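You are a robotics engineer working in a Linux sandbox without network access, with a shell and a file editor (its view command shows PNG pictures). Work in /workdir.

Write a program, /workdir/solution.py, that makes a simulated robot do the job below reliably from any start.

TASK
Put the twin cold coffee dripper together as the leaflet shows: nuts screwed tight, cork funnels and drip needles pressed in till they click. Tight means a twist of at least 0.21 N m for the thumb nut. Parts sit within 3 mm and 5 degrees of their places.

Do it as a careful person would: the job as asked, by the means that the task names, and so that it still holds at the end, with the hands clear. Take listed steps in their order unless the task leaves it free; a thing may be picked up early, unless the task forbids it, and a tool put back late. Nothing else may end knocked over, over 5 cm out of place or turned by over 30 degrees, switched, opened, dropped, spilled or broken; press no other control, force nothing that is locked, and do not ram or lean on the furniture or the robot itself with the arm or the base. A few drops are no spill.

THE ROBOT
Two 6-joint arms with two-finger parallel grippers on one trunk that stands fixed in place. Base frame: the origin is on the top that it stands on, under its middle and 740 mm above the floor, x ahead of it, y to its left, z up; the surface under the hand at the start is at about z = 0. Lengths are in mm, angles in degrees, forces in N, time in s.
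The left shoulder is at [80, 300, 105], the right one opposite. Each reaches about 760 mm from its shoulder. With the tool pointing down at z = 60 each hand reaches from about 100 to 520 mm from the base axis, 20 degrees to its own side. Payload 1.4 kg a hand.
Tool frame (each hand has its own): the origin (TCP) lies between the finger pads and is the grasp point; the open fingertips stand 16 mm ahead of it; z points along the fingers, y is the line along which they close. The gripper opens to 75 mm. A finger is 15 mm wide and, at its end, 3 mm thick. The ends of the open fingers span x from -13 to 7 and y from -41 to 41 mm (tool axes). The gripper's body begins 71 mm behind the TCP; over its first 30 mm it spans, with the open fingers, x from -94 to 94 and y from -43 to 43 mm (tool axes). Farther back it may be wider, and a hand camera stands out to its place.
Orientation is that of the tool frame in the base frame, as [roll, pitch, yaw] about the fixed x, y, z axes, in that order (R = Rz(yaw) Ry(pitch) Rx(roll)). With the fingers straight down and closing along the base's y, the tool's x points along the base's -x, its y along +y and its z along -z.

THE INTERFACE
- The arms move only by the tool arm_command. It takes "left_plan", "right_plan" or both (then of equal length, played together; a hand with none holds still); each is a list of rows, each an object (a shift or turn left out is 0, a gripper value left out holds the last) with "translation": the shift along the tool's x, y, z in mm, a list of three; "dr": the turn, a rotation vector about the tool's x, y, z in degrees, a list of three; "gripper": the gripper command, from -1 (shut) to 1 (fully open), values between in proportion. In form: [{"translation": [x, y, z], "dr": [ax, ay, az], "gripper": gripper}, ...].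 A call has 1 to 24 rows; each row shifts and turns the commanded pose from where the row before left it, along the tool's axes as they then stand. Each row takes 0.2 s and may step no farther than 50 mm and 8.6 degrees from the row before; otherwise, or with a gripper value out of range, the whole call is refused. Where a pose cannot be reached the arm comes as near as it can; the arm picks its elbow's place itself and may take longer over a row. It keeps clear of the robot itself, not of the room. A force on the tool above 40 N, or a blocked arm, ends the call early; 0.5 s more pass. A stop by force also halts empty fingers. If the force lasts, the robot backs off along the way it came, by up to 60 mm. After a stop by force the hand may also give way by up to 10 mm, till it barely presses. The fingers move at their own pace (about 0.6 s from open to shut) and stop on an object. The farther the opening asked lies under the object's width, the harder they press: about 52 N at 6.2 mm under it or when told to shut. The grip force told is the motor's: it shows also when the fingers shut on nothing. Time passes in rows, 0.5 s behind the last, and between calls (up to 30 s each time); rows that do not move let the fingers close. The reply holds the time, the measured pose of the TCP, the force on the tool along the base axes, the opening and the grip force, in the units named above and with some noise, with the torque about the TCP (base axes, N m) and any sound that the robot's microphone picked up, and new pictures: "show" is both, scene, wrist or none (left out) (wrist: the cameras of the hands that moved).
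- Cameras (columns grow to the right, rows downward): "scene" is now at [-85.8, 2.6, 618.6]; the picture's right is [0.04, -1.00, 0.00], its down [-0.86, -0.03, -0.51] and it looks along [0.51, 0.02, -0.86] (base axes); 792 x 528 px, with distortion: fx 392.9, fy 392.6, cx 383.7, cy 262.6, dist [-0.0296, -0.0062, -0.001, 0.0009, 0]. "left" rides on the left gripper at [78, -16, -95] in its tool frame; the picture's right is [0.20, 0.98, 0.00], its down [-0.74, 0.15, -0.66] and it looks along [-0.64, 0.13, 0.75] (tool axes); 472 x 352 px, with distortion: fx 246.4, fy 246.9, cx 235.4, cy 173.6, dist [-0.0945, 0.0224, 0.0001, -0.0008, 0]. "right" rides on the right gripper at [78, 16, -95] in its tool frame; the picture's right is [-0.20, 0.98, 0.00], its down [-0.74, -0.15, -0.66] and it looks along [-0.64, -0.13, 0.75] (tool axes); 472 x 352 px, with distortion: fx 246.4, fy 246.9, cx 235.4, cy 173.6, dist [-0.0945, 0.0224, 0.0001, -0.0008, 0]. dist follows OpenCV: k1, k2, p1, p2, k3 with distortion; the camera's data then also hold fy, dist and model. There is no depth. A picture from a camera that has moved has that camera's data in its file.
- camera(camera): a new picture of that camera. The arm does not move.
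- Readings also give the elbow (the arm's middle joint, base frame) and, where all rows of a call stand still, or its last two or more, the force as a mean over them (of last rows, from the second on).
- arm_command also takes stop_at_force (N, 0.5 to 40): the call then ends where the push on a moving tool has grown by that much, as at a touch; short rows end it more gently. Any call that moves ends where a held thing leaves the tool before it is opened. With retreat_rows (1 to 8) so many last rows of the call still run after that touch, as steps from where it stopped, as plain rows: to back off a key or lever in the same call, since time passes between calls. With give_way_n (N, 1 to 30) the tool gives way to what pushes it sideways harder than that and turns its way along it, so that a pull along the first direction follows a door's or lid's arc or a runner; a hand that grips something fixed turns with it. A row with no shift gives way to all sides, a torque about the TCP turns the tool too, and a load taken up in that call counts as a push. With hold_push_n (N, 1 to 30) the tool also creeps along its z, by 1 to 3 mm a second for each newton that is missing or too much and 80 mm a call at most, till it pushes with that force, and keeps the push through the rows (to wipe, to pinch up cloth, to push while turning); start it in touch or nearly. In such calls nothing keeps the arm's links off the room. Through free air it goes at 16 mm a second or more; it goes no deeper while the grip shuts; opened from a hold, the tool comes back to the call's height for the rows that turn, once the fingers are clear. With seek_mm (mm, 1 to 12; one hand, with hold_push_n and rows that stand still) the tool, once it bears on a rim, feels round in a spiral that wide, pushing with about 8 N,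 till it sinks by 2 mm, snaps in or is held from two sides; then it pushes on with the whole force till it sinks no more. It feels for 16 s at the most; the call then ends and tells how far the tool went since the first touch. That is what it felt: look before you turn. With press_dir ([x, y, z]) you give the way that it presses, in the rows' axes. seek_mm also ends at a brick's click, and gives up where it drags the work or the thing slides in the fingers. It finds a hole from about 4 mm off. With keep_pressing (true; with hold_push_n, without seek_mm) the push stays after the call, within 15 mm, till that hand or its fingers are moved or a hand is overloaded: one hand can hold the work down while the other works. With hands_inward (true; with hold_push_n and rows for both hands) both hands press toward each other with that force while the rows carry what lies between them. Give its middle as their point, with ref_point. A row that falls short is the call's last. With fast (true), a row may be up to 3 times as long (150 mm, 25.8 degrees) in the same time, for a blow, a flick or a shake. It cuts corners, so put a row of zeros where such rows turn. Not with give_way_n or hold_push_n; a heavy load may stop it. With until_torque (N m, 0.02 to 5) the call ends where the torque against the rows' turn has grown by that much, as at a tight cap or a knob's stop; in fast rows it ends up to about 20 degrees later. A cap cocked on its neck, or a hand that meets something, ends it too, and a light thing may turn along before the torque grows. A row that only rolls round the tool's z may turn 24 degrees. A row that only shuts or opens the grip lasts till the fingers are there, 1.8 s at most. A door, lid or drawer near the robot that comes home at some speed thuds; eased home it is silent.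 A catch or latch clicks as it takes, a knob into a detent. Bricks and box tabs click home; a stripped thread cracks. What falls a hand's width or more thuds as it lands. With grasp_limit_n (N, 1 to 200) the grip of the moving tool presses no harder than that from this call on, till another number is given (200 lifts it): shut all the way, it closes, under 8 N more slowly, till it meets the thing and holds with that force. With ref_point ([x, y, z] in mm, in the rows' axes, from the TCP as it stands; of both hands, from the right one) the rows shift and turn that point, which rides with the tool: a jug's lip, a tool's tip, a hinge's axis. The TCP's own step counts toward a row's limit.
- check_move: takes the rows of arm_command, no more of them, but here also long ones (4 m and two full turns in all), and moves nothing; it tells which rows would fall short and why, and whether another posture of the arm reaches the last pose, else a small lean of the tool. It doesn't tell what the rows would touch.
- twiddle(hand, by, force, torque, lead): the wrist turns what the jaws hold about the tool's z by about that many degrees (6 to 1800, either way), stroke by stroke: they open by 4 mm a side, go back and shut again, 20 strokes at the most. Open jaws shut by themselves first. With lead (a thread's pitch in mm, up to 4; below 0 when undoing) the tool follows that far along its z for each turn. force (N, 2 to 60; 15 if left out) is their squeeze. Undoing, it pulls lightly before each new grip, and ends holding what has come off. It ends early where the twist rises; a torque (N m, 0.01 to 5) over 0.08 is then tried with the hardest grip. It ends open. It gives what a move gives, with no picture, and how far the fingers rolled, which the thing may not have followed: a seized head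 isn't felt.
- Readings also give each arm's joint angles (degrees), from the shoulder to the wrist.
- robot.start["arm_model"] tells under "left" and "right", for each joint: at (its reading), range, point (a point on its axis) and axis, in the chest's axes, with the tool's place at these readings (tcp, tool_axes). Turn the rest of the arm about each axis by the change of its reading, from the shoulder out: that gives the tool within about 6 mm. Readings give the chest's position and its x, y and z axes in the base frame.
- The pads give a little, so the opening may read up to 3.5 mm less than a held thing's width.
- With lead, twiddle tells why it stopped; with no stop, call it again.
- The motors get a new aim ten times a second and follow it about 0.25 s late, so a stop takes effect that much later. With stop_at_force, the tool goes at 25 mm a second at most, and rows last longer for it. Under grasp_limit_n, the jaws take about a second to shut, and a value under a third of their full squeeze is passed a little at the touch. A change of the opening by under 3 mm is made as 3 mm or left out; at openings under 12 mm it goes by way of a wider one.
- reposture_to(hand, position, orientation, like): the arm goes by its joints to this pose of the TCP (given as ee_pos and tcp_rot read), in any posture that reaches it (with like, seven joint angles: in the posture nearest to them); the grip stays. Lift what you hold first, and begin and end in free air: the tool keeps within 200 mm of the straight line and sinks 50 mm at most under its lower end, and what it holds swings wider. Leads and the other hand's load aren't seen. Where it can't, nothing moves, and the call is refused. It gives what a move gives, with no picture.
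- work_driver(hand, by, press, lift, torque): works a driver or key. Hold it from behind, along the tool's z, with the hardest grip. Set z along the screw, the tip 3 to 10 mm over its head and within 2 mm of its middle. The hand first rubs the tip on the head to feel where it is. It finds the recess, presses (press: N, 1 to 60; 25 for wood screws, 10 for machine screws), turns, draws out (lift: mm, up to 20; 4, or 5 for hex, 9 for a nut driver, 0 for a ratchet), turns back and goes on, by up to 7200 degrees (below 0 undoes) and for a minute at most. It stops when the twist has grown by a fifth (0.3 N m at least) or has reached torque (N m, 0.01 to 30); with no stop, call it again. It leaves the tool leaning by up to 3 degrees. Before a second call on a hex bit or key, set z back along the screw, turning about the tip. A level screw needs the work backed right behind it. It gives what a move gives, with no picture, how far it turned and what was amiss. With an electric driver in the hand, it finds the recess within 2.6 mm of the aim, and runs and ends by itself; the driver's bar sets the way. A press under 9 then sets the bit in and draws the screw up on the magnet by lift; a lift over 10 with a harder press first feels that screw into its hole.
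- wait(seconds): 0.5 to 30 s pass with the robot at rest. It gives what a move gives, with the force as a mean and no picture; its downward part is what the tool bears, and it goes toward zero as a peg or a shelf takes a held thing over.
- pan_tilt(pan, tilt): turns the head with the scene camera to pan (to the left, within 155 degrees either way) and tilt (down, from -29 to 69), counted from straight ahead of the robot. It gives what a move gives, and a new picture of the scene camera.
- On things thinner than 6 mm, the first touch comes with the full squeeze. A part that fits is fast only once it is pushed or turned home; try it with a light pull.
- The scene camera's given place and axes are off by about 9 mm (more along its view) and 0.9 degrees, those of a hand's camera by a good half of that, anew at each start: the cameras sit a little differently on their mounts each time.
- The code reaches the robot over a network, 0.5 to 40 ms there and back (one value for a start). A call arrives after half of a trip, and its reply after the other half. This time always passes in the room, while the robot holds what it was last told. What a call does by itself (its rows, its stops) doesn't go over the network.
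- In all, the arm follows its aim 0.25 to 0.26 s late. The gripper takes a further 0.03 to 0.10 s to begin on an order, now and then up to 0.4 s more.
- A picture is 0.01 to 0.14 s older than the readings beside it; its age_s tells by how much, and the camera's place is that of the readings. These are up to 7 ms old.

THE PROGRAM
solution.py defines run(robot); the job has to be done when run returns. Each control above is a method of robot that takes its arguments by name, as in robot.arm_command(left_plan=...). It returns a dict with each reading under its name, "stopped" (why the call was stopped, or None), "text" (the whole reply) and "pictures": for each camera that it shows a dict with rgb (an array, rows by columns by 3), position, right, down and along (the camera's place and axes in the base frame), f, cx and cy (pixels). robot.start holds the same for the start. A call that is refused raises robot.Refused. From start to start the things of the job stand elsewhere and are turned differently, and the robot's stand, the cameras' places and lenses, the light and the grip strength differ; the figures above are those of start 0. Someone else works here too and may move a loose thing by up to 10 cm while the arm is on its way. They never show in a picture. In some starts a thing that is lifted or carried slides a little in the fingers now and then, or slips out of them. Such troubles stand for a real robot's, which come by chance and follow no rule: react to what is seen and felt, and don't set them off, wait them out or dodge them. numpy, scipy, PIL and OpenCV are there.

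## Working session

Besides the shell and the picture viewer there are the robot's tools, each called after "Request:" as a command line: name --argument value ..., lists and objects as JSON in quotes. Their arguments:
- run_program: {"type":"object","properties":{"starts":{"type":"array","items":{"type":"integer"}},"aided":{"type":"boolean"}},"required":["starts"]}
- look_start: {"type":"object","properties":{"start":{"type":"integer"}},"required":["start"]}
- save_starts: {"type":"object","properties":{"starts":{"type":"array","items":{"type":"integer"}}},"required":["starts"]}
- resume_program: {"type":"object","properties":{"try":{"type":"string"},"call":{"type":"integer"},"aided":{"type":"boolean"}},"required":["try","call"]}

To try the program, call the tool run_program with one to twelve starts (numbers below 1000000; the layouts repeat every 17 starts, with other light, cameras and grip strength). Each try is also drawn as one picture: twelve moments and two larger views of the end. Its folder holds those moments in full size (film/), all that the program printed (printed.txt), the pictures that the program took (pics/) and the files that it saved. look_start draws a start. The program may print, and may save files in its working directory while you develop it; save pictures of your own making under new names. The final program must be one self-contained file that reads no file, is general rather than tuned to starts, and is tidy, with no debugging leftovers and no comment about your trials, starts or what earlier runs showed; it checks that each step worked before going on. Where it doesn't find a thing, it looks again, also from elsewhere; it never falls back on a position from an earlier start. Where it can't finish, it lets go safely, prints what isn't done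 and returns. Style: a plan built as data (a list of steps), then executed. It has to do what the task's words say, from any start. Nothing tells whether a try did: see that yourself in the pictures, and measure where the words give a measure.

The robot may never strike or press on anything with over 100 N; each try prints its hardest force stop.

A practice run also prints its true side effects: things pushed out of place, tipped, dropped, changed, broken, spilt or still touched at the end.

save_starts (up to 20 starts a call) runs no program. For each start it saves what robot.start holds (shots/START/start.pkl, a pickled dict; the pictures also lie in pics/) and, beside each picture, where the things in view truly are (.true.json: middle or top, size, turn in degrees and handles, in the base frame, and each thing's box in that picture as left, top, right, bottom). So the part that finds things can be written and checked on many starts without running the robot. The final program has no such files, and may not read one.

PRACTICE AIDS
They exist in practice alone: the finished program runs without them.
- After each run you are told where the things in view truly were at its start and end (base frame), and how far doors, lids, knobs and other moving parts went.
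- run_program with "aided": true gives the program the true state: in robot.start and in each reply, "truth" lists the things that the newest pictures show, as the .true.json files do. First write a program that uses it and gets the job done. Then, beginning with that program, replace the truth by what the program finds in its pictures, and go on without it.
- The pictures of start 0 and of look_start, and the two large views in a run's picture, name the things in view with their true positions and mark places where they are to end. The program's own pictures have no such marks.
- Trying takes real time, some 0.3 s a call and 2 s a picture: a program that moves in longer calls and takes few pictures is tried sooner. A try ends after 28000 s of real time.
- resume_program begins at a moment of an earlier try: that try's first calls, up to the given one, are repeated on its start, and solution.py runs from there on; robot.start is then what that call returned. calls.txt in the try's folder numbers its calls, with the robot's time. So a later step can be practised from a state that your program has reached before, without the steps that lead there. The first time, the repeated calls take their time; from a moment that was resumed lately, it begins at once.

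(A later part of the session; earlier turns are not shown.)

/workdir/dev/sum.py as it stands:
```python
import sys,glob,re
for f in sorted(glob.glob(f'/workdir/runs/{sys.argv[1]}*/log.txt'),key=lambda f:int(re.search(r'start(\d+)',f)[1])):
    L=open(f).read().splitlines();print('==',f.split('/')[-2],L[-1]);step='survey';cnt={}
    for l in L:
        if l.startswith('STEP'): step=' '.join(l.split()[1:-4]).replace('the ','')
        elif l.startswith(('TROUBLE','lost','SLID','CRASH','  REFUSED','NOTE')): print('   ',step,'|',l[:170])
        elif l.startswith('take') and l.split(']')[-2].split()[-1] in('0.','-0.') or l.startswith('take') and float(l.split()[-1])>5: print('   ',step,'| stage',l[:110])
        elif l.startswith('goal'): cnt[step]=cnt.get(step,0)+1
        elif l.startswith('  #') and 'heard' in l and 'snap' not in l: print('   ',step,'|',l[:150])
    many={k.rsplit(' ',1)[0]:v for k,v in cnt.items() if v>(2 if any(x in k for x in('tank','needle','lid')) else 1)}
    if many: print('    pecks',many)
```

```bash
cd /workdir; python3 dev/sum.py 058 | cut -c1-200
```

```text
== 058_start57 END sim 1040.5 real 1645 cpu 80 rss 334
    fit left nut state_150.pkl | TROUBLE fit the left nut the right arm was stopped in row 10 (right hand): the held thing left the tool; the commanded pose is now the measured one
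    fit left nut state_150.pkl | lost nut [141.8  -47.05  94.53]
== 058_start58 END sim 1188.0 real 1849 cpu 92 rss 334
    fit right nut state_246.pkl | stage take nut [156.28 315.33   0.  ] left 37.2 20.0 50.0 to [ 340. -100.    0.] 0.0
    fit right nut state_246.pkl | TROUBLE fit the right nut the left hand has come down on something
    fit left lid state_524.pkl | SLID [-1.06  0.19  2.66] 17.82
    fit left lid state_524.pkl | TROUBLE fit the left lid the lid has slid in the fingers
    fit right lid state_546.pkl | stage take lid [472.49  38.75  -0.  ] right 36.8 30.0 50.0 to [ 420. -100.    0.] 0.0
    pecks {'fit right flask': 3, 'fit left nut': 4, 'fit left tank': 3}
== 058_start59 END sim 1171.0 real 1912 cpu 84 rss 332
    fit left flask state_23.pkl | lost flask [500.37 333.88  -0.  ]
    fit right needle state_463.pkl | SLID [-7.15  5.95  1.03] 9.43
    pecks {'fit right needle': 7}
== 058_start60 END sim 1040.8 real 1675 cpu 83 rss 337
    fit right cork state_79.pkl | lost cork [ 78.08 132.16  -0.  ]
    pecks {'fit right nut': 2}
== 058_start61 END sim 1265.2 real 1854 cpu 84 rss 334
    fit left leg state_117.pkl | SLID [-6.6  -0.02 -0.1 ] 5.78
    fit left leg state_117.pkl | TROUBLE fit the left leg the leg has slid in the fingers
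    fit right nut state_260.pkl | stage take nut [186.15 317.95   0.  ] left 41.83 10.0 60.0 to [240. 220.   0.] 0.0
== 058_start62 END sim 1255.5 real 1924 cpu 90 rss 328
    fit left flask state_22.pkl | lost flask [ 467.23 -232.91   -0.  ]
    fit shelf state_151.pkl | SLID [ 0.04 -0.11 -6.94] 121.62
    fit shelf state_151.pkl | TROUBLE fit the shelf the shelf has slid in the fingers
    fit right nut state_245.pkl | stage take nut [412.64 293.01   0.  ] left 42.08 30.0 -120.0 to [220. 220.   0.] 0.0
    fit left cup state_327.pkl | SLID [ 1.05  1.35 -4.58] 12.31
    fit left cup state_327.pkl | TROUBLE fit the left cup the cup has slid in the fingers
== 058_start63 END sim 1141.0 real 1723 cpu 79 rss 334
    pecks {'fit left nut': 6}
== 058_start64 END sim 1244.7 real 2002 cpu 90 rss 339
    fit left flask state_21.pkl | lost flask [102.44  77.88   0.  ]
    fit shelf state_140.pkl | lost cup [136.46 176.61   0.  ]
    fit left needle state_396.pkl | TROUBLE fit the left needle the needle does not go in
    fit right needle state_577.pkl | SLID [-8.17 -0.51  0.24] 10.32
    pecks {'fit left needle': 20}
== 058_start65 END sim 606.6 real 835 cpu 52 rss 332
    fit right cork state_77.pkl | stage take cork [621.46  13.69  -0.  ] left 30.75 46.0 10.0 to [140. 600.   0.] 0.0
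    fit right nut state_230.pkl | lost nut [179.89 248.65  -0.  ]
    fit right nut state_230.pkl | stage take nut [125.92 247.44   0.  ] right 27.79 38.0 140.0 to [140. 120.   0.] 0.0
    fit right nut state_230.pkl | TROUBLE fit the right nut the right arm fell short
    fit right nut state_241.pkl | stage take nut [126.87 251.75   0.  ] right 31.23 38.0 140.0 to [140. 120.   0.] 0.0
    fit right nut state_241.pkl | TROUBLE fit the right nut the right arm fell short
    fit right nut state_246.pkl | stage take nut [125.8 252.7   0. ] right 30.74 38.0 140.0 to [140. 120.   0.] 0.0
    fit right nut state_246.pkl | TROUBLE fit the right nut the right arm fell short
    fit right nut state_251.pkl | stage take nut [126.1  252.68   0.  ] right 30.88 38.0 140.0 to [140. 120.   0.] 0.0
    fit right nut state_251.pkl | TROUBLE fit the right nut the right arm fell short
    fit right nut state_256.pkl | stage take nut [125.91 252.78   0.  ] right 30.79 38.0 140.0 to [140. 120.   0.] 0.0
    fit right nut state_256.pkl | TROUBLE fit the right nut the right arm fell short
    fit right nut state_261.pkl | stage take nut [126.08 252.91   0.  ] right 30.88 38.0 140.0 to [140. 120.   0.] 0.0
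    fit right nut state_261.pkl | TROUBLE fit the right nut the right arm fell short
    fit right nut state_266.pkl | stage take nut [126.6  252.65   0.  ] right 31.14 38.0 140.0 to [140. 120.   0.] 0.0
    fit right nut state_266.pkl | TROUBLE fit the right nut the right arm fell short
    fit right nut state_271.pkl | stage take nut [126.05 252.5    0.  ] right 30.86 38.0 140.0 to [140. 120.   0.] 0.0
    fit right nut state_271.pkl | TROUBLE fit the right nut the right arm fell short
== 058_start66 END sim 1137.9 real 1771 cpu 84 rss 334
    fit left flask state_23.pkl | lost flask [184.77 426.85   0.  ]
    pecks {'fit right needle': 5}
```

```bash
cd /workdir; sed -n '/state_241.pkl/,/state_251.pkl/p' runs/058_start65/log.txt | cut -c1-330; grep -n "calls\|reach" runs/058_start65/calls.txt | head -3 | cut -c1-600
```

```text
STEP fit the right nut state_241.pkl sim 535.2 real 744
take nut [126.87 251.75   0.  ] right 31.23 38.0 140.0 to [140. 120.   0.] 0.0
route 1 [ 68.07  33.61  65.5   56.29 -37.81 -62.83]
  #242 arm_command right t=537.5 real=2.6 rows=3 F=[1.7, 3.7, 0.1] w=46.1 
review nut [126.87 251.75   0.  ] [-1.06  0.95  0.  ] 0.61
   pic v084_approach.jpg
  #243 arm_command right t=539.4 real=2.3 rows=8 F=[-2.2, -7.6, -1.6] w=46.1 {'right hand out of reach, approached as far as the arm can': "row 6 (row 6: the arm would meet the robot's body; short by 11.0 mm and 1.0 degrees)"}
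TROUBLE fit the right nut the right arm fell short
  #244 reposture_to right t=540.2 real=0.8 rows=0 F=[0.8, 3.2, 0.6] w=46.1 
  #245 arm_command right t=541.7 real=1.2 rows=4 F=[0.8, 3.2, -0.4] w=61.9 
  #246 arm_command right t=543.5 real=2.2 rows=6 F=[1.9, 4.6, 0.7] w=61.9 
STEP fit the right nut state_246.pkl sim 543.5 real 754
take nut [125.8 252.7   0. ] right 30.74 38.0 140.0 to [140. 120.   0.] 0.0
route 1 [ 68.23  33.71  65.35  56.22 -37.77 -62.64]
  #247 arm_command right t=545.9 real=2.3 rows=3 F=[1.8, 4.2, 1.3] w=46.1 
review nut [125.8 252.7   0. ] [ 0.29 -0.02  0.  ] 0.59
   pic v085_approach.jpg
  #248 arm_command right t=547.8 real=2.4 rows=8 F=[-2.1, -3.6, -0.3] w=46.1 {'right hand out of reach, approached as far as the arm can': "row 6 (row 6: the arm would meet the robot's body; short by 9.0 mm and 1.0 degrees)"}
TROUBLE fit the right nut the right arm fell short
  #249 reposture_to right t=548.6 real=0.8 rows=0 F=[-1.8, -6.2, -0.3] w=46.1 
  #250 arm_command right t=550.1 real=1.4 rows=4 F=[1.7, 2.9, 0.2] w=61.9 
  #251 arm_command right t=551.9 real=2.4 rows=6 F=[2.3, 4.4, 1.3] w=61.9 
STEP fit the right nut state_251.pkl sim 551.9 real 764
```

```bash
cd /workdir; cat > dev/stack2.py <<'E'
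import glob,re,sys,numpy as np,collections
np.set_printoptions(precision=2,suppress=True,linewidth=200)
R=collections.defaultdict(list)
for f in sorted(sum([glob.glob(f'runs/{p}_start*/log.txt') for p in sys.argv[1:]],[])):
    first=None
    for l in open(f):
        m=re.match(r'STACK (\S+) (\w+) (\S+) (\[.*?\]) (.*)',l)
        if not m: continue
        a=np.radians(float(m[3]));M=np.array([[np.cos(a),np.sin(a),0],[-np.sin(a),np.cos(a),0],[0,0,1]])
        cur={k:np.r_[c,t] for k,c,t in eval(m[5])};cur['hand']=np.r_[eval(m[4]),0]
        if m[2]=='open': first=cur;continue
        for k in cur:
            if k in first: R[m[2],k].append(np.r_[M@(cur[k]-first[k])[:3],cur[k][3]])
for k,v in R.items(): print(k,len(v),np.mean(v,0),np.std(v,0))
E
python3 dev/stack2.py 058; python3 dev/final.py 058 | cut -c1-170
```

```text
('shut', 'tank') 18 [0. 0. 0. 0.] [0. 0. 0. 0.]
('shut', 'cup') 16 [0. 0. 0. 0.] [0. 0. 0. 0.]
('shut', 'hand') 18 [-0.16 -0.09 -0.2   0.  ] [0.36 0.44 0.46 0.  ]
('click', 'tank') 18 [-0.06 -0.1   0.    0.  ] [0.65 0.63 0.47 0.  ]
('click', 'cup') 16 [-0.06  0.01  0.    0.  ] [0.24 0.04 0.   0.  ]
('click', 'hand') 18 [-1.99 -0.63 -5.77  0.  ] [1.08 1.09 1.25 0.  ]
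('relax', 'tank') 18 [ 1.45 -0.39  0.83  0.17] [0.71 1.09 0.37 0.37]
('relax', 'cup') 16 [ 0.87 -0.13  0.    0.06] [0.76 0.54 0.   0.24]
('relax', 'hand') 18 [ 1.16 -0.76 -1.63  0.  ] [0.63 0.95 0.46 0.  ]
('free', 'tank') 18 [ 1.02 -0.09  0.    0.  ] [1.05 1.06 0.   0.  ]
('free', 'cup') 16 [ 0.77 -0.07  0.    0.  ] [0.81 0.51 0.   0.  ]
('free', 'hand') 18 [ 0.98 -0.77 -1.51  0.  ] [0.69 0.97 0.4  0.  ]
('shut', 'needle') 9 [-0.03  0.28  0.    0.11] [0.19 0.66 0.   0.31]
('click', 'needle') 9 [-0.18  0.04 -1.    0.56] [0.88 0.3  0.   0.5 ]
('relax', 'needle') 9 [ 1.24  0.02 -1.    0.11] [0.69 1.04 0.   0.31]
('free', 'needle') 9 [ 1.32  0.4  -1.    0.  ] [1.03 1.02 0.   0.  ]
058_start57 l placed cup [0. 0.] tank [0. 0.] | final cup [1. 0.] tank [1. 0.] lid [1. 0.] ('right', '4.68', '53.91', '-19.83')
058_start57 r placed cup [ 0. -1.] tank [ 1. -2.] | final cup [ 1. -1.] tank [ 1. -2.] lid [ 1. -2.] ('right', '4.51', '49.66', '40.52')
058_start58 l placed cup [0. 0.] tank [0. 0.] | final cup [1. 0.] tank [2. 0.] lid [2. 0.] ('left', '4.51', '57.8', '29.57')
058_start58 r placed cup [ 1. -1.] tank [ 2. -2.] | final cup [ 1. -2.] tank [ 1. -2.] lid [ 2. -2.] ('left', '4.92', '49.83', '-70.2')
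058_start59 l placed cup [ 0. -1.] tank [-1.  0.] | final cup [ 1. -1.] tank [ 1. -1.] lid [1. 0.] ('left', '5.03', '62.23', '20.28')
058_start59 r placed cup [ 1. -1.] tank [ 1. -1.] | final cup [ 1. -1.] tank [ 1. -1.] lid [ 0. -1.] ('left', '5.7', '61.69', '9.76')
058_start60 l placed cup [-1. -2.] tank [ 0. -1.] | final cup [ 1. -1.] tank [2. 0.] lid [2. 0.] ('left', '4.56', '49.57', '39.65')
058_start60 r placed cup [ 1. -1.] tank [ 1. -1.] | final cup [ 2. -1.] tank [ 2. -1.] lid [ 2. -1.] ('left', '4.54', '57.81', '29.64')
058_start61 l placed cup [-1.  0.] tank [-1.  0.] | final cup [ 0. -1.] tank [ 1. -1.] lid [1. 0.] ('left', '4.85', '49.76', '-79.07')
058_start61 r placed cup [0. 0.] tank [ 0. -1.] | final cup [1. 1.] tank [2. 1.] lid [2. 1.] ('right', '5.35', '58.0', '89.84')
058_start62 l placed cup [1. 0.] tank [1. 0.] | final cup [1. 0.] tank [0. 0.] lid [0. 0.] ('left', '5.48', '61.88', '10.23')
058_start62 r placed cup [1. 0.] tank [1. 0.] | final cup [2. 0.] tank [2. 1.] lid [2. 1.] ('right', '5.18', '57.5', '80.05')
058_start63 l placed cup [-1.  0.] tank [-1. -1.] | final cup [-1. -1.] tank [ 0. -2.] lid [-1. -1.] ('left', '4.6', '57.47', '-80.28')
058_start63 r placed cup [ 1. -1.] tank [-1. -1.] | final cup [ 1. -1.] tank [ 1. -1.] lid [ 2. -1.] ('left', '5.43', '61.71', '9.82')
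058_start64 l placed cup [0. 0.] tank [0. 0.] | final cup [0. 0.] tank [0. 1.] lid [1. 0.] ('left', '4.44', '62.19', '49.88')
058_start64 r placed cup [0. 0.] tank [1. 0.] | final cup [1. 0.] tank [1. 0.] lid [1. 0.] ('left', '4.52', '57.92', '30.08')
058_start66 l placed cup [-1.  1.] tank [-1.  1.] | final cup [0. 0.] tank [ 1. -1.] lid [ 0. -1.] ('left', '4.55', '58.09', '-59.61')
058_start66 r placed cup [1. 0.] tank [-1.  0.] | final cup [2. 0.] tank [2. 1.] lid [1. 1.] ('left', '4.89', '61.83', '20.41')
cup, tank-cup, lid-tank, lid, tank moved
[ 0.89 -0.5   0.28  0.06 -0.06  0.11  1.11 -0.33  1.06  0.06]
[0.74 0.69 0.56 0.62 0.62 0.46 0.87 0.88 1.13 0.91]
```

```bash
cd /workdir; ls src dev | head -100; wc -l src/*; cat dev/conf.txt; cp -r src /tmp/src_ctx15a
```

```text
dev:
ba.py
ba1.py
ba2.py
ba3.py
ba4.py
ba5.py
body.pkl
build.py
cal0.pkl
cal0b.pkl
cal0c.pkl
cl1.py
cl2.py
cl3.py
cl4.py
cl5.py
cl6.py
conf.txt
data.py
e1.py
e10.py
e2.py
e3.py
e4.py
e5.py
e6.py
e7.py
e8.py
e9.py
ed.py
exp_block.py
exp_invert.py
exp_lib.py
final.py
fing.py
flip.pkl
flip_data.py
flip_eval.py
harness.py
headcal.pkl
hints0.pkl
hints1.pkl
hints10.pkl
hints11.pkl
hints12.pkl
hints13.pkl
hints14.pkl
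hints15.pkl
hints16.pkl
hints2.pkl
hints3.pkl
hints4.pkl
hints5.pkl
hints6.pkl
hints7.pkl
hints8.pkl
hints9.pkl
ih.py
ih2.py
ih3.py
ih4.py
ih5.py
ik.py
inhand.pkl
inhand_data.py
kin.py
last.sh
lib.py
mont.py
overview_poses.pkl
pecks.py
plot.py
probe_base.py
probe_lib.py
rel.py
selfhit.pkl
show.sh
sim_erect.py
sim_fall.py
sim_plan.py
sim_plan2.py
sim_room.py
st.py
stack.py
stack2.py
sum.py
surv0.pkl
surv1.pkl
surv10.pkl
surv11.pkl
surv12.pkl
surv13.pkl
surv14.pkl
surv15.pkl
surv16.pkl
surv2.pkl
surv3.pkl
surv4.pkl
surv5.pkl
   138 src/a_geometry.py
   180 src/b_shapes.py
   268 src/c_vision.py
   410 src/d_arm.py
   211 src/e_finding.py
   285 src/f_survey.py
   163 src/g_grasping.py
   103 src/h_plan.py
   187 src/i_workplace.py
   548 src/j_job.py
    13 src/z_main.py
  2506 total
{}
```

```bash
cd /workdir; cat src/h*.py src/i*.py
```

```text
# ---------------------------------------------------------------------------
# The plan
# ---------------------------------------------------------------------------
@dataclass(frozen=True)
class Seat:
    """Where a kind of part goes, with heights counted from the table or, for the way in, from the seat."""
    places: tuple  # distances to the left of the base's middle
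    height: float
    rims: tuple  # where the part meets the rims that it has to pass
    holder: str  # the part that it moves with
    play: float  # by how much it may stand off there
    beside: tuple = ()  # kinds of parts that the fingers come close to
    pecks: int = 7  # tries at a rim before it is taken anew
    shove: float = 3.0  # N that may help it past a rim
    lead: float = 0.0  # by how much the part would land short of its place, along the hand's heading
    stop: float = 0.0  # where the fingers let go
    rest: float = 0.0  # where it then stays till it is fastened
    fastening: str = None  # the action that fastens it
    force: float = 0.0  # N that the arm has to be good for in that
    handle: str = None  # how it is held for that, if not as it is carried


STATIONS, POSTS = (STATION, -STATION), (POST, -POST)
STUD_HEIGHT = 130.0  # of the middle of a leg's stud over its foot
SEATS = {
    "flask": Seat(STATIONS, 19, (5,), "base", 0.8, shove=4, lead=0.7),
    "cork": Seat(STATIONS, 83.5, (7.5,), "flask", 0.3, ("flask",), stop=5, rest=1.5, fastening="press", force=22, handle="cork's top"),
    "leg": Seat(POSTS, 8, (16,), "shelf", 0.6, shove=6, lead=1.0),
    "shelf": Seat((0.0,), 126, (26,), "base", 2.0, ("leg",), shove=4),
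    "nut": Seat(POSTS, 136, (16,), "leg", 0.2, ("shelf", "leg"), stop=6, rest=6, fastening="tighten"),
    "cup": Seat(STATIONS, 118, (18,), "shelf", 0.6, ("nut", "shelf"), lead=-0.3),
    "filter": Seat(STATIONS, 140, (46,), "cup", 0.6, ("shelf", "cup"), lead=0.6),
    "tank": Seat(STATIONS, 179, (24, 7), "cup", 0.8, ("shelf", "filter", "cup")),
    "needle": Seat(STATIONS, 212, (62, 16), "tank", 0.3, ("cup", "tank"), pecks=20, shove=0, lead=0.5, rest=1, fastening="press", force=18),
    "lid": Seat(STATIONS, 267, (34, 7.5), "tank", 0.4, ("needle", "tank"), lead=-0.6, stop=5),
}


@dataclass(frozen=True)
class Step:
    action: str  # a method of Job
    kind: str
    place: float

    @property
    def key(self):
        return self.kind, self.place

    def __str__(self):
        side = "left " if self.place > 0 else "right " if self.place < 0 else ""
        return f"{self.action} the {side}{self.kind}"


def build_plan():
    """The steps in the order of the leaflet."""
    return [Step(action, kind, place) for kind, seat in SEATS.items() for place in seat.places for action in ("fit", seat.fastening) if action]


class Sighting:
    """The dripper as a hand's camera sees it, with each part standing off its holder as the picture tells."""

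    ARM_SPREAD = np.array([2.5, 2.5, 2, 0.35, 0.35, 0.35])

    def __init__(self, world, view, step):
        self.world, self.key = world, step.key
        self.frame = shift(*world.seat(*self.key)[:3, 3])
        self.copies = {thing: copy(thing) for thing in world.things}
        self.parts = {key: thing for key, thing in world.fitted.items() if key[1] * step.place >= 0}
        self.fixtures = [thing for thing in world.things if thing.kind in ("base", "leg rack", "needle rack")]
        self.keys = list({*self.parts, self.key})
        plays = [SEATS[key[0]].play * (1 if key in self.parts else 0.3) for key in self.keys]
        shown, scene = [self.copies[thing] for thing in self.fixtures + list(self.parts.values())], list(self.copies.values())
        start = align([view], shown, scene, self.frame, self.ARM_SPREAD, (4,), search=True)
        spread = np.r_[self.ARM_SPREAD, np.outer(plays, [1, 1, 0.15]).ravel()]
        pairs = [(view.suited_to(thing.kind), thing) for thing in shown]
        adjust(pairs, scene, self.assign, spread, (5, 4, 3, 2, 1.5), np.r_[start, np.zeros(3 * len(plays))])
        DEV("locate", difference(self.common, np.eye(4), self.frame[:3, 3]), overall_agreement(view, shown, scene), {key: offset[:2] for key, offset in self.offsets.items() if norm(offset) > 0.4})
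        DEV("view", "seat", view, shown, scene)

    def assign(self, values):
        self.common = self.frame @ nudge(values[:6]) @ inv(self.frame)
        self.offsets = dict(zip(self.keys, values[6:].reshape(-1, 3)))
        for thing in self.fixtures:
            self.copies[thing].pose = self.common @ thing.pose
        for key, thing in self.parts.items():
            motion = self.motion(*key)
            if thing.kind == "leg":  # its foot stays in the slot
                stud = thing.foot + STUD_HEIGHT * UP
                motion = nudge(np.r_[0, 0, 0, np.degrees(np.cross(UP, apply(motion, stud) - stud) / STUD_HEIGHT)], thing.foot)
            self.copies[thing].pose = self.common @ motion @ thing.pose

    def motion(self, kind, place):
        """How a part stands off from where it belongs on the base."""
        key = kind, place * (kind != "shelf")
        if key not in self.offsets:
            return np.eye(4)
        seat, (x, y, yaw) = self.world.seat(*key), self.offsets[key]
        return self.motion(SEATS[kind].holder, place) @ seat @ standing(x, y, 0, yaw) @ inv(seat)

    def seat(self):
        return self.common @ self.motion(*self.key) @ self.world.seat(*self.key)


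# ---------------------------------------------------------------------------
# Getting about, and looking around
# ---------------------------------------------------------------------------
CAMERA_DOUBT = [2, 2, 2, 0.3, 0.3, 0.3]  # how far off a calibrated camera may still be
BORNE_OUT = 0.85  # the share of its usual credit that an examined part needs


class Workplace:
    """The robot at its table. One arm works at a time; the other is parked behind its shoulder."""

    def __init__(self, robot):
        self.robot, self.world = robot, World()
        self.arms = [Arm(robot, name) for name in SIDES]
        self.head = Head(robot, self.arms)

    @property
    def arm(self):
        return self.arms[0]

    def use(self, arm):
        if arm is not self.arm:
            self.park()
            self.arms.reverse()

    def park(self):
        self.go(PARKED[self.arm.side], rest=0)

    def clearance(self, arm, opening=FULL_OPENING):
        cargo = apply(arm.grip, arm.load.shape.surface) if arm.load else None
        return Clearance(arm, self.world.things, self.world.clutter, arm.opening if arm.load else max(opening, arm.opening), cargo)

    def go(self, posture, opening=None, **options):
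        """Take the arm to a posture by a free way, halting briefly at each corner."""
        route = find_route(self.arm.aim, within_range(posture), self.clearance(self.arm, opening or 0))
        DEV("route", len(route), posture)
        self.arm.bias = np.zeros(6)
        return self.arm.follow(np.repeat(route, 2, 0)[:-1], opening, **options)

    def go_and_look(self, posture, opening=None):
        return self.arm.view(self.go(posture, opening, rest=2, show="wrist"))

    def viewpoint(self, arm, target, distance, postures=(), eyes=()):
        """The best posture from which a hand's camera sees a place, and its merit; unlike some postures, and away from some eyes."""
        grids = np.meshgrid(np.arange(0, 360, 20.0), [20.0, 35.0, 50.0, 65.0, 80.0], np.arange(0, 360, 30.0), [0.0, 50.0, 100.0])
        azimuth, elevation, roll, further = (grid.ravel() for grid in grids)
        cameras = shift(*target) @ turn(Z, azimuth) @ turn(Y, 90 + elevation)
        sights = cameras[:, :3, 2].copy()
        cameras[:, :3, 3] -= (distance + further)[:, None] * sights
        cameras = cameras @ turn(Z, roll) @ turn(X, -15)
        joints = arm.joints_for(cameras @ inv(arm.mount))
        merits = 0.5 * elevation - 0.03 * travel(joints, arm.aim) - 0.4 * further
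        if len(postures):
            merits += 0.6 * np.min([np.minimum(norm((joints - other)[:, 3:], axis=1), 70) for other in postures], 0)
        if len(eyes):
            merits += 70 * np.min([np.minimum(norm(sights - (target - eye) / norm(target - eye), axis=1), 0.8) for eye in eyes], 0)
        usable, clearance = np.flatnonzero((arm.margin(joints) > 4) & (elevation > 30 - 0.1 * target[2])), self.clearance(arm)
        for k in usable[np.argsort(-merits[usable])]:
            hidden = any(thing.hides(target[None], cameras[k, :3, 3])[0] for thing in self.world.things + ROBOT_BODY
                         if thing.distance(target) > 0)
            if not hidden and (clearance(joints[k]) > TRAVEL_ROOM + 15).all():
                return merits[k], joints[k]
        return NO_MERIT, None

    def look_at(self, target, distance, earlier=()):
        """A picture of a place by the hand that is better placed for it, from another side than earlier ones; None where there is none."""
        options = [(*self.viewpoint(arm, target, distance, eyes=[view.eye for view in earlier]), arm) for arm in self.arms]
        merit, posture, arm = max(options, key=lambda option: option[0] + 12 * (option[2] is self.arm))
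        if posture is not None:
            self.use(arm)
            return self.go_and_look(posture, FULL_OPENING)

    def look_from_head(self, target):
        self.park()
        view = self.head.look(np.degrees(np.arctan2(target[1], target[0] + 40)))
        locate_camera(view, self.world.things, self.world.base.foot, CAMERA_DOUBT)
        return view

    def survey(self):
        """Find out where things are, and where the hands and cameras truly are."""
        world = self.world
        for arm in self.arms:
            mounted = arm.find_camera_mount(self.robot.start)
            arm.resync()
            arm.follow([np.r_[arm.aim[0], TRAVEL_POSTURE[1:]], np.r_[90 * arm.side, TRAVEL_POSTURE[1:]], PARKED[arm.side]], FULL_OPENING)
            if not mounted:
                arm.find_camera_mount(self.robot.camera(camera=arm.name))
        pan, tilt = self.robot.start["head pan, tilt"]
        views = [self.head.look(pan + aside, tilt) for aside in (0, -35, 35)]
        overview = next((view for view in views if world.find_fixtures(view)), None)
        if overview is None:
            raise Trouble("the base, the shelf and the racks are not all to be seen")
        world.find_missing(overview)
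        fit_together([overview], world.things, [self.head], (3, 2, 1.5))
        for view in views:
            if view is not overview:
                view.pose = self.head.camera(view.reading)
                locate_camera(view, world.things, world.base.foot, CAMERA_DOUBT)
                world.find_missing(view)
        world.overviews = views
        world.map_clutter()
        DEV("view", "overview", overview, world.things, world.things)
        close_ups = []
        for arm in sorted(self.arms, key=lambda arm: arm.side * world.base.foot[1]):
            self.use(arm)
            close_ups += self.calibration_views()
        fit_together([overview] + close_ups, world.things, [self.head, *self.arms], (4, 3, 2, 2, 1.5, 1.5))
        for view in views:
            if view is not overview:
                locate_camera(view, world.things, world.base.foot, CAMERA_DOUBT)
        for view in close_ups:
            DEV("view", "calibration", view, world.things, world.things)
            world.find_missing(view)
        self.search(views + close_ups)
        world.map_clutter()
        world.surveyed = {thing.kind: thing.pose for thing in world.things if thing.kind in FIXTURES}
        DEV("world", self)

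    def calibration_views(self):
        """Calibrate the arm at work on three views of the base from different sides."""
        arm, things, target = self.arm, self.world.things, self.world.base.foot + 20 * UP
        views, tried = [], []
        for distance in (340, 300, 260, 320, 280, 340):
            _, posture = self.viewpoint(arm, target, distance, tried)
            if posture is None:
                continue
            tried.append(posture)
            view = self.go_and_look(posture)
            locate_camera(view, things, target, [9, 9, 6, 1.5, 1.5, 1.5] if views else [26, 26, 14, 4, 4, 4])
            DEV("calibration", arm.name, overall_agreement(view, things, things))
            if overall_agreement(view, things, things) > 0.3:
                views.append(view)
                calibrate(arm, views)
            if len(views) == 3:
                return views
        raise Trouble(f"the {arm.name} hand's camera does not make out the base")

    def search(self, views=()):
        """Look around for the missing parts; if one has been lost, there first, and also for fallen ones."""
        world, views, tried, doubted = self.world, list(views), [], []
        for number in range(16):
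            missing = world.missing(SEATS)
            if not missing:
                break
            if world.lost_at is not None and number == 1:
                view = self.look_from_head(world.lost_at)
            else:
                place = world.lost_at if world.lost_at is not None and number == 0 else world.next_look(missing, views, tried)
                tried.append(np.r_[place[:2], world.level_at(place) + 15])
                DEV("search", missing, tried[-1])
                view = self.look_at(tried[-1], 230, views[-2:])
            if view:
                views.append(view)
                world.find_missing(view)
                DEV("view", "search", view, world.things, world.things)
                for kind in world.missing(SEATS) if world.lost_at is not None else ():
                    self.follow_up(world.find_fallen(view, kind), doubted)
        world.searched = True

    def follow_up(self, finds, doubted):
        """Examine the likeliest of some finds that have not been doubted before, and keep the first that is borne out."""
        for _ in range(2):
            glimpse, find = next((item for item in finds if all(norm(item[1].middle - place) > 20 for place in doubted)), (0, None))
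            if find:
                doubted.append(find.middle)
                seen, credit = self.examine(find)
                if max(credit, 1.1 * np.sqrt(max(credit, 0) * glimpse)) > BORNE_OUT:
                    return self.world.things.append(seen)

    def examine(self, thing):
        """A copy of a part as pictures from two sides show it, and its credit as a share of that which makes a find sure."""
        others, views = [other for other in self.world.things if other is not thing], []
        top = np.r_[thing.middle[:2], apply(thing.pose, thing.shape.surface)[:, 2].max() - 2]
        for _ in range(2):
            view = self.look_at(top, 150 + 0.6 * thing.shape.extent, views)
            if view:
                locate_camera(view, others, top, CAMERA_DOUBT)
                views.append(view)
        if not views:
            raise Trouble(f"neither hand's camera gets a view of the {thing.kind}")
        seen = fit_freely(views, thing, others)
        credit = overall_credit(views, seen, others)
        DEV("examined", thing.kind, thing.middle, seen.middle, tilt_of(seen.pose), credit)
        DEV("truth", self.arm, seen)
        [DEV("view", "examine", view, [seen], others) for view in views]
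        return seen, credit / sure(thing.kind)
```

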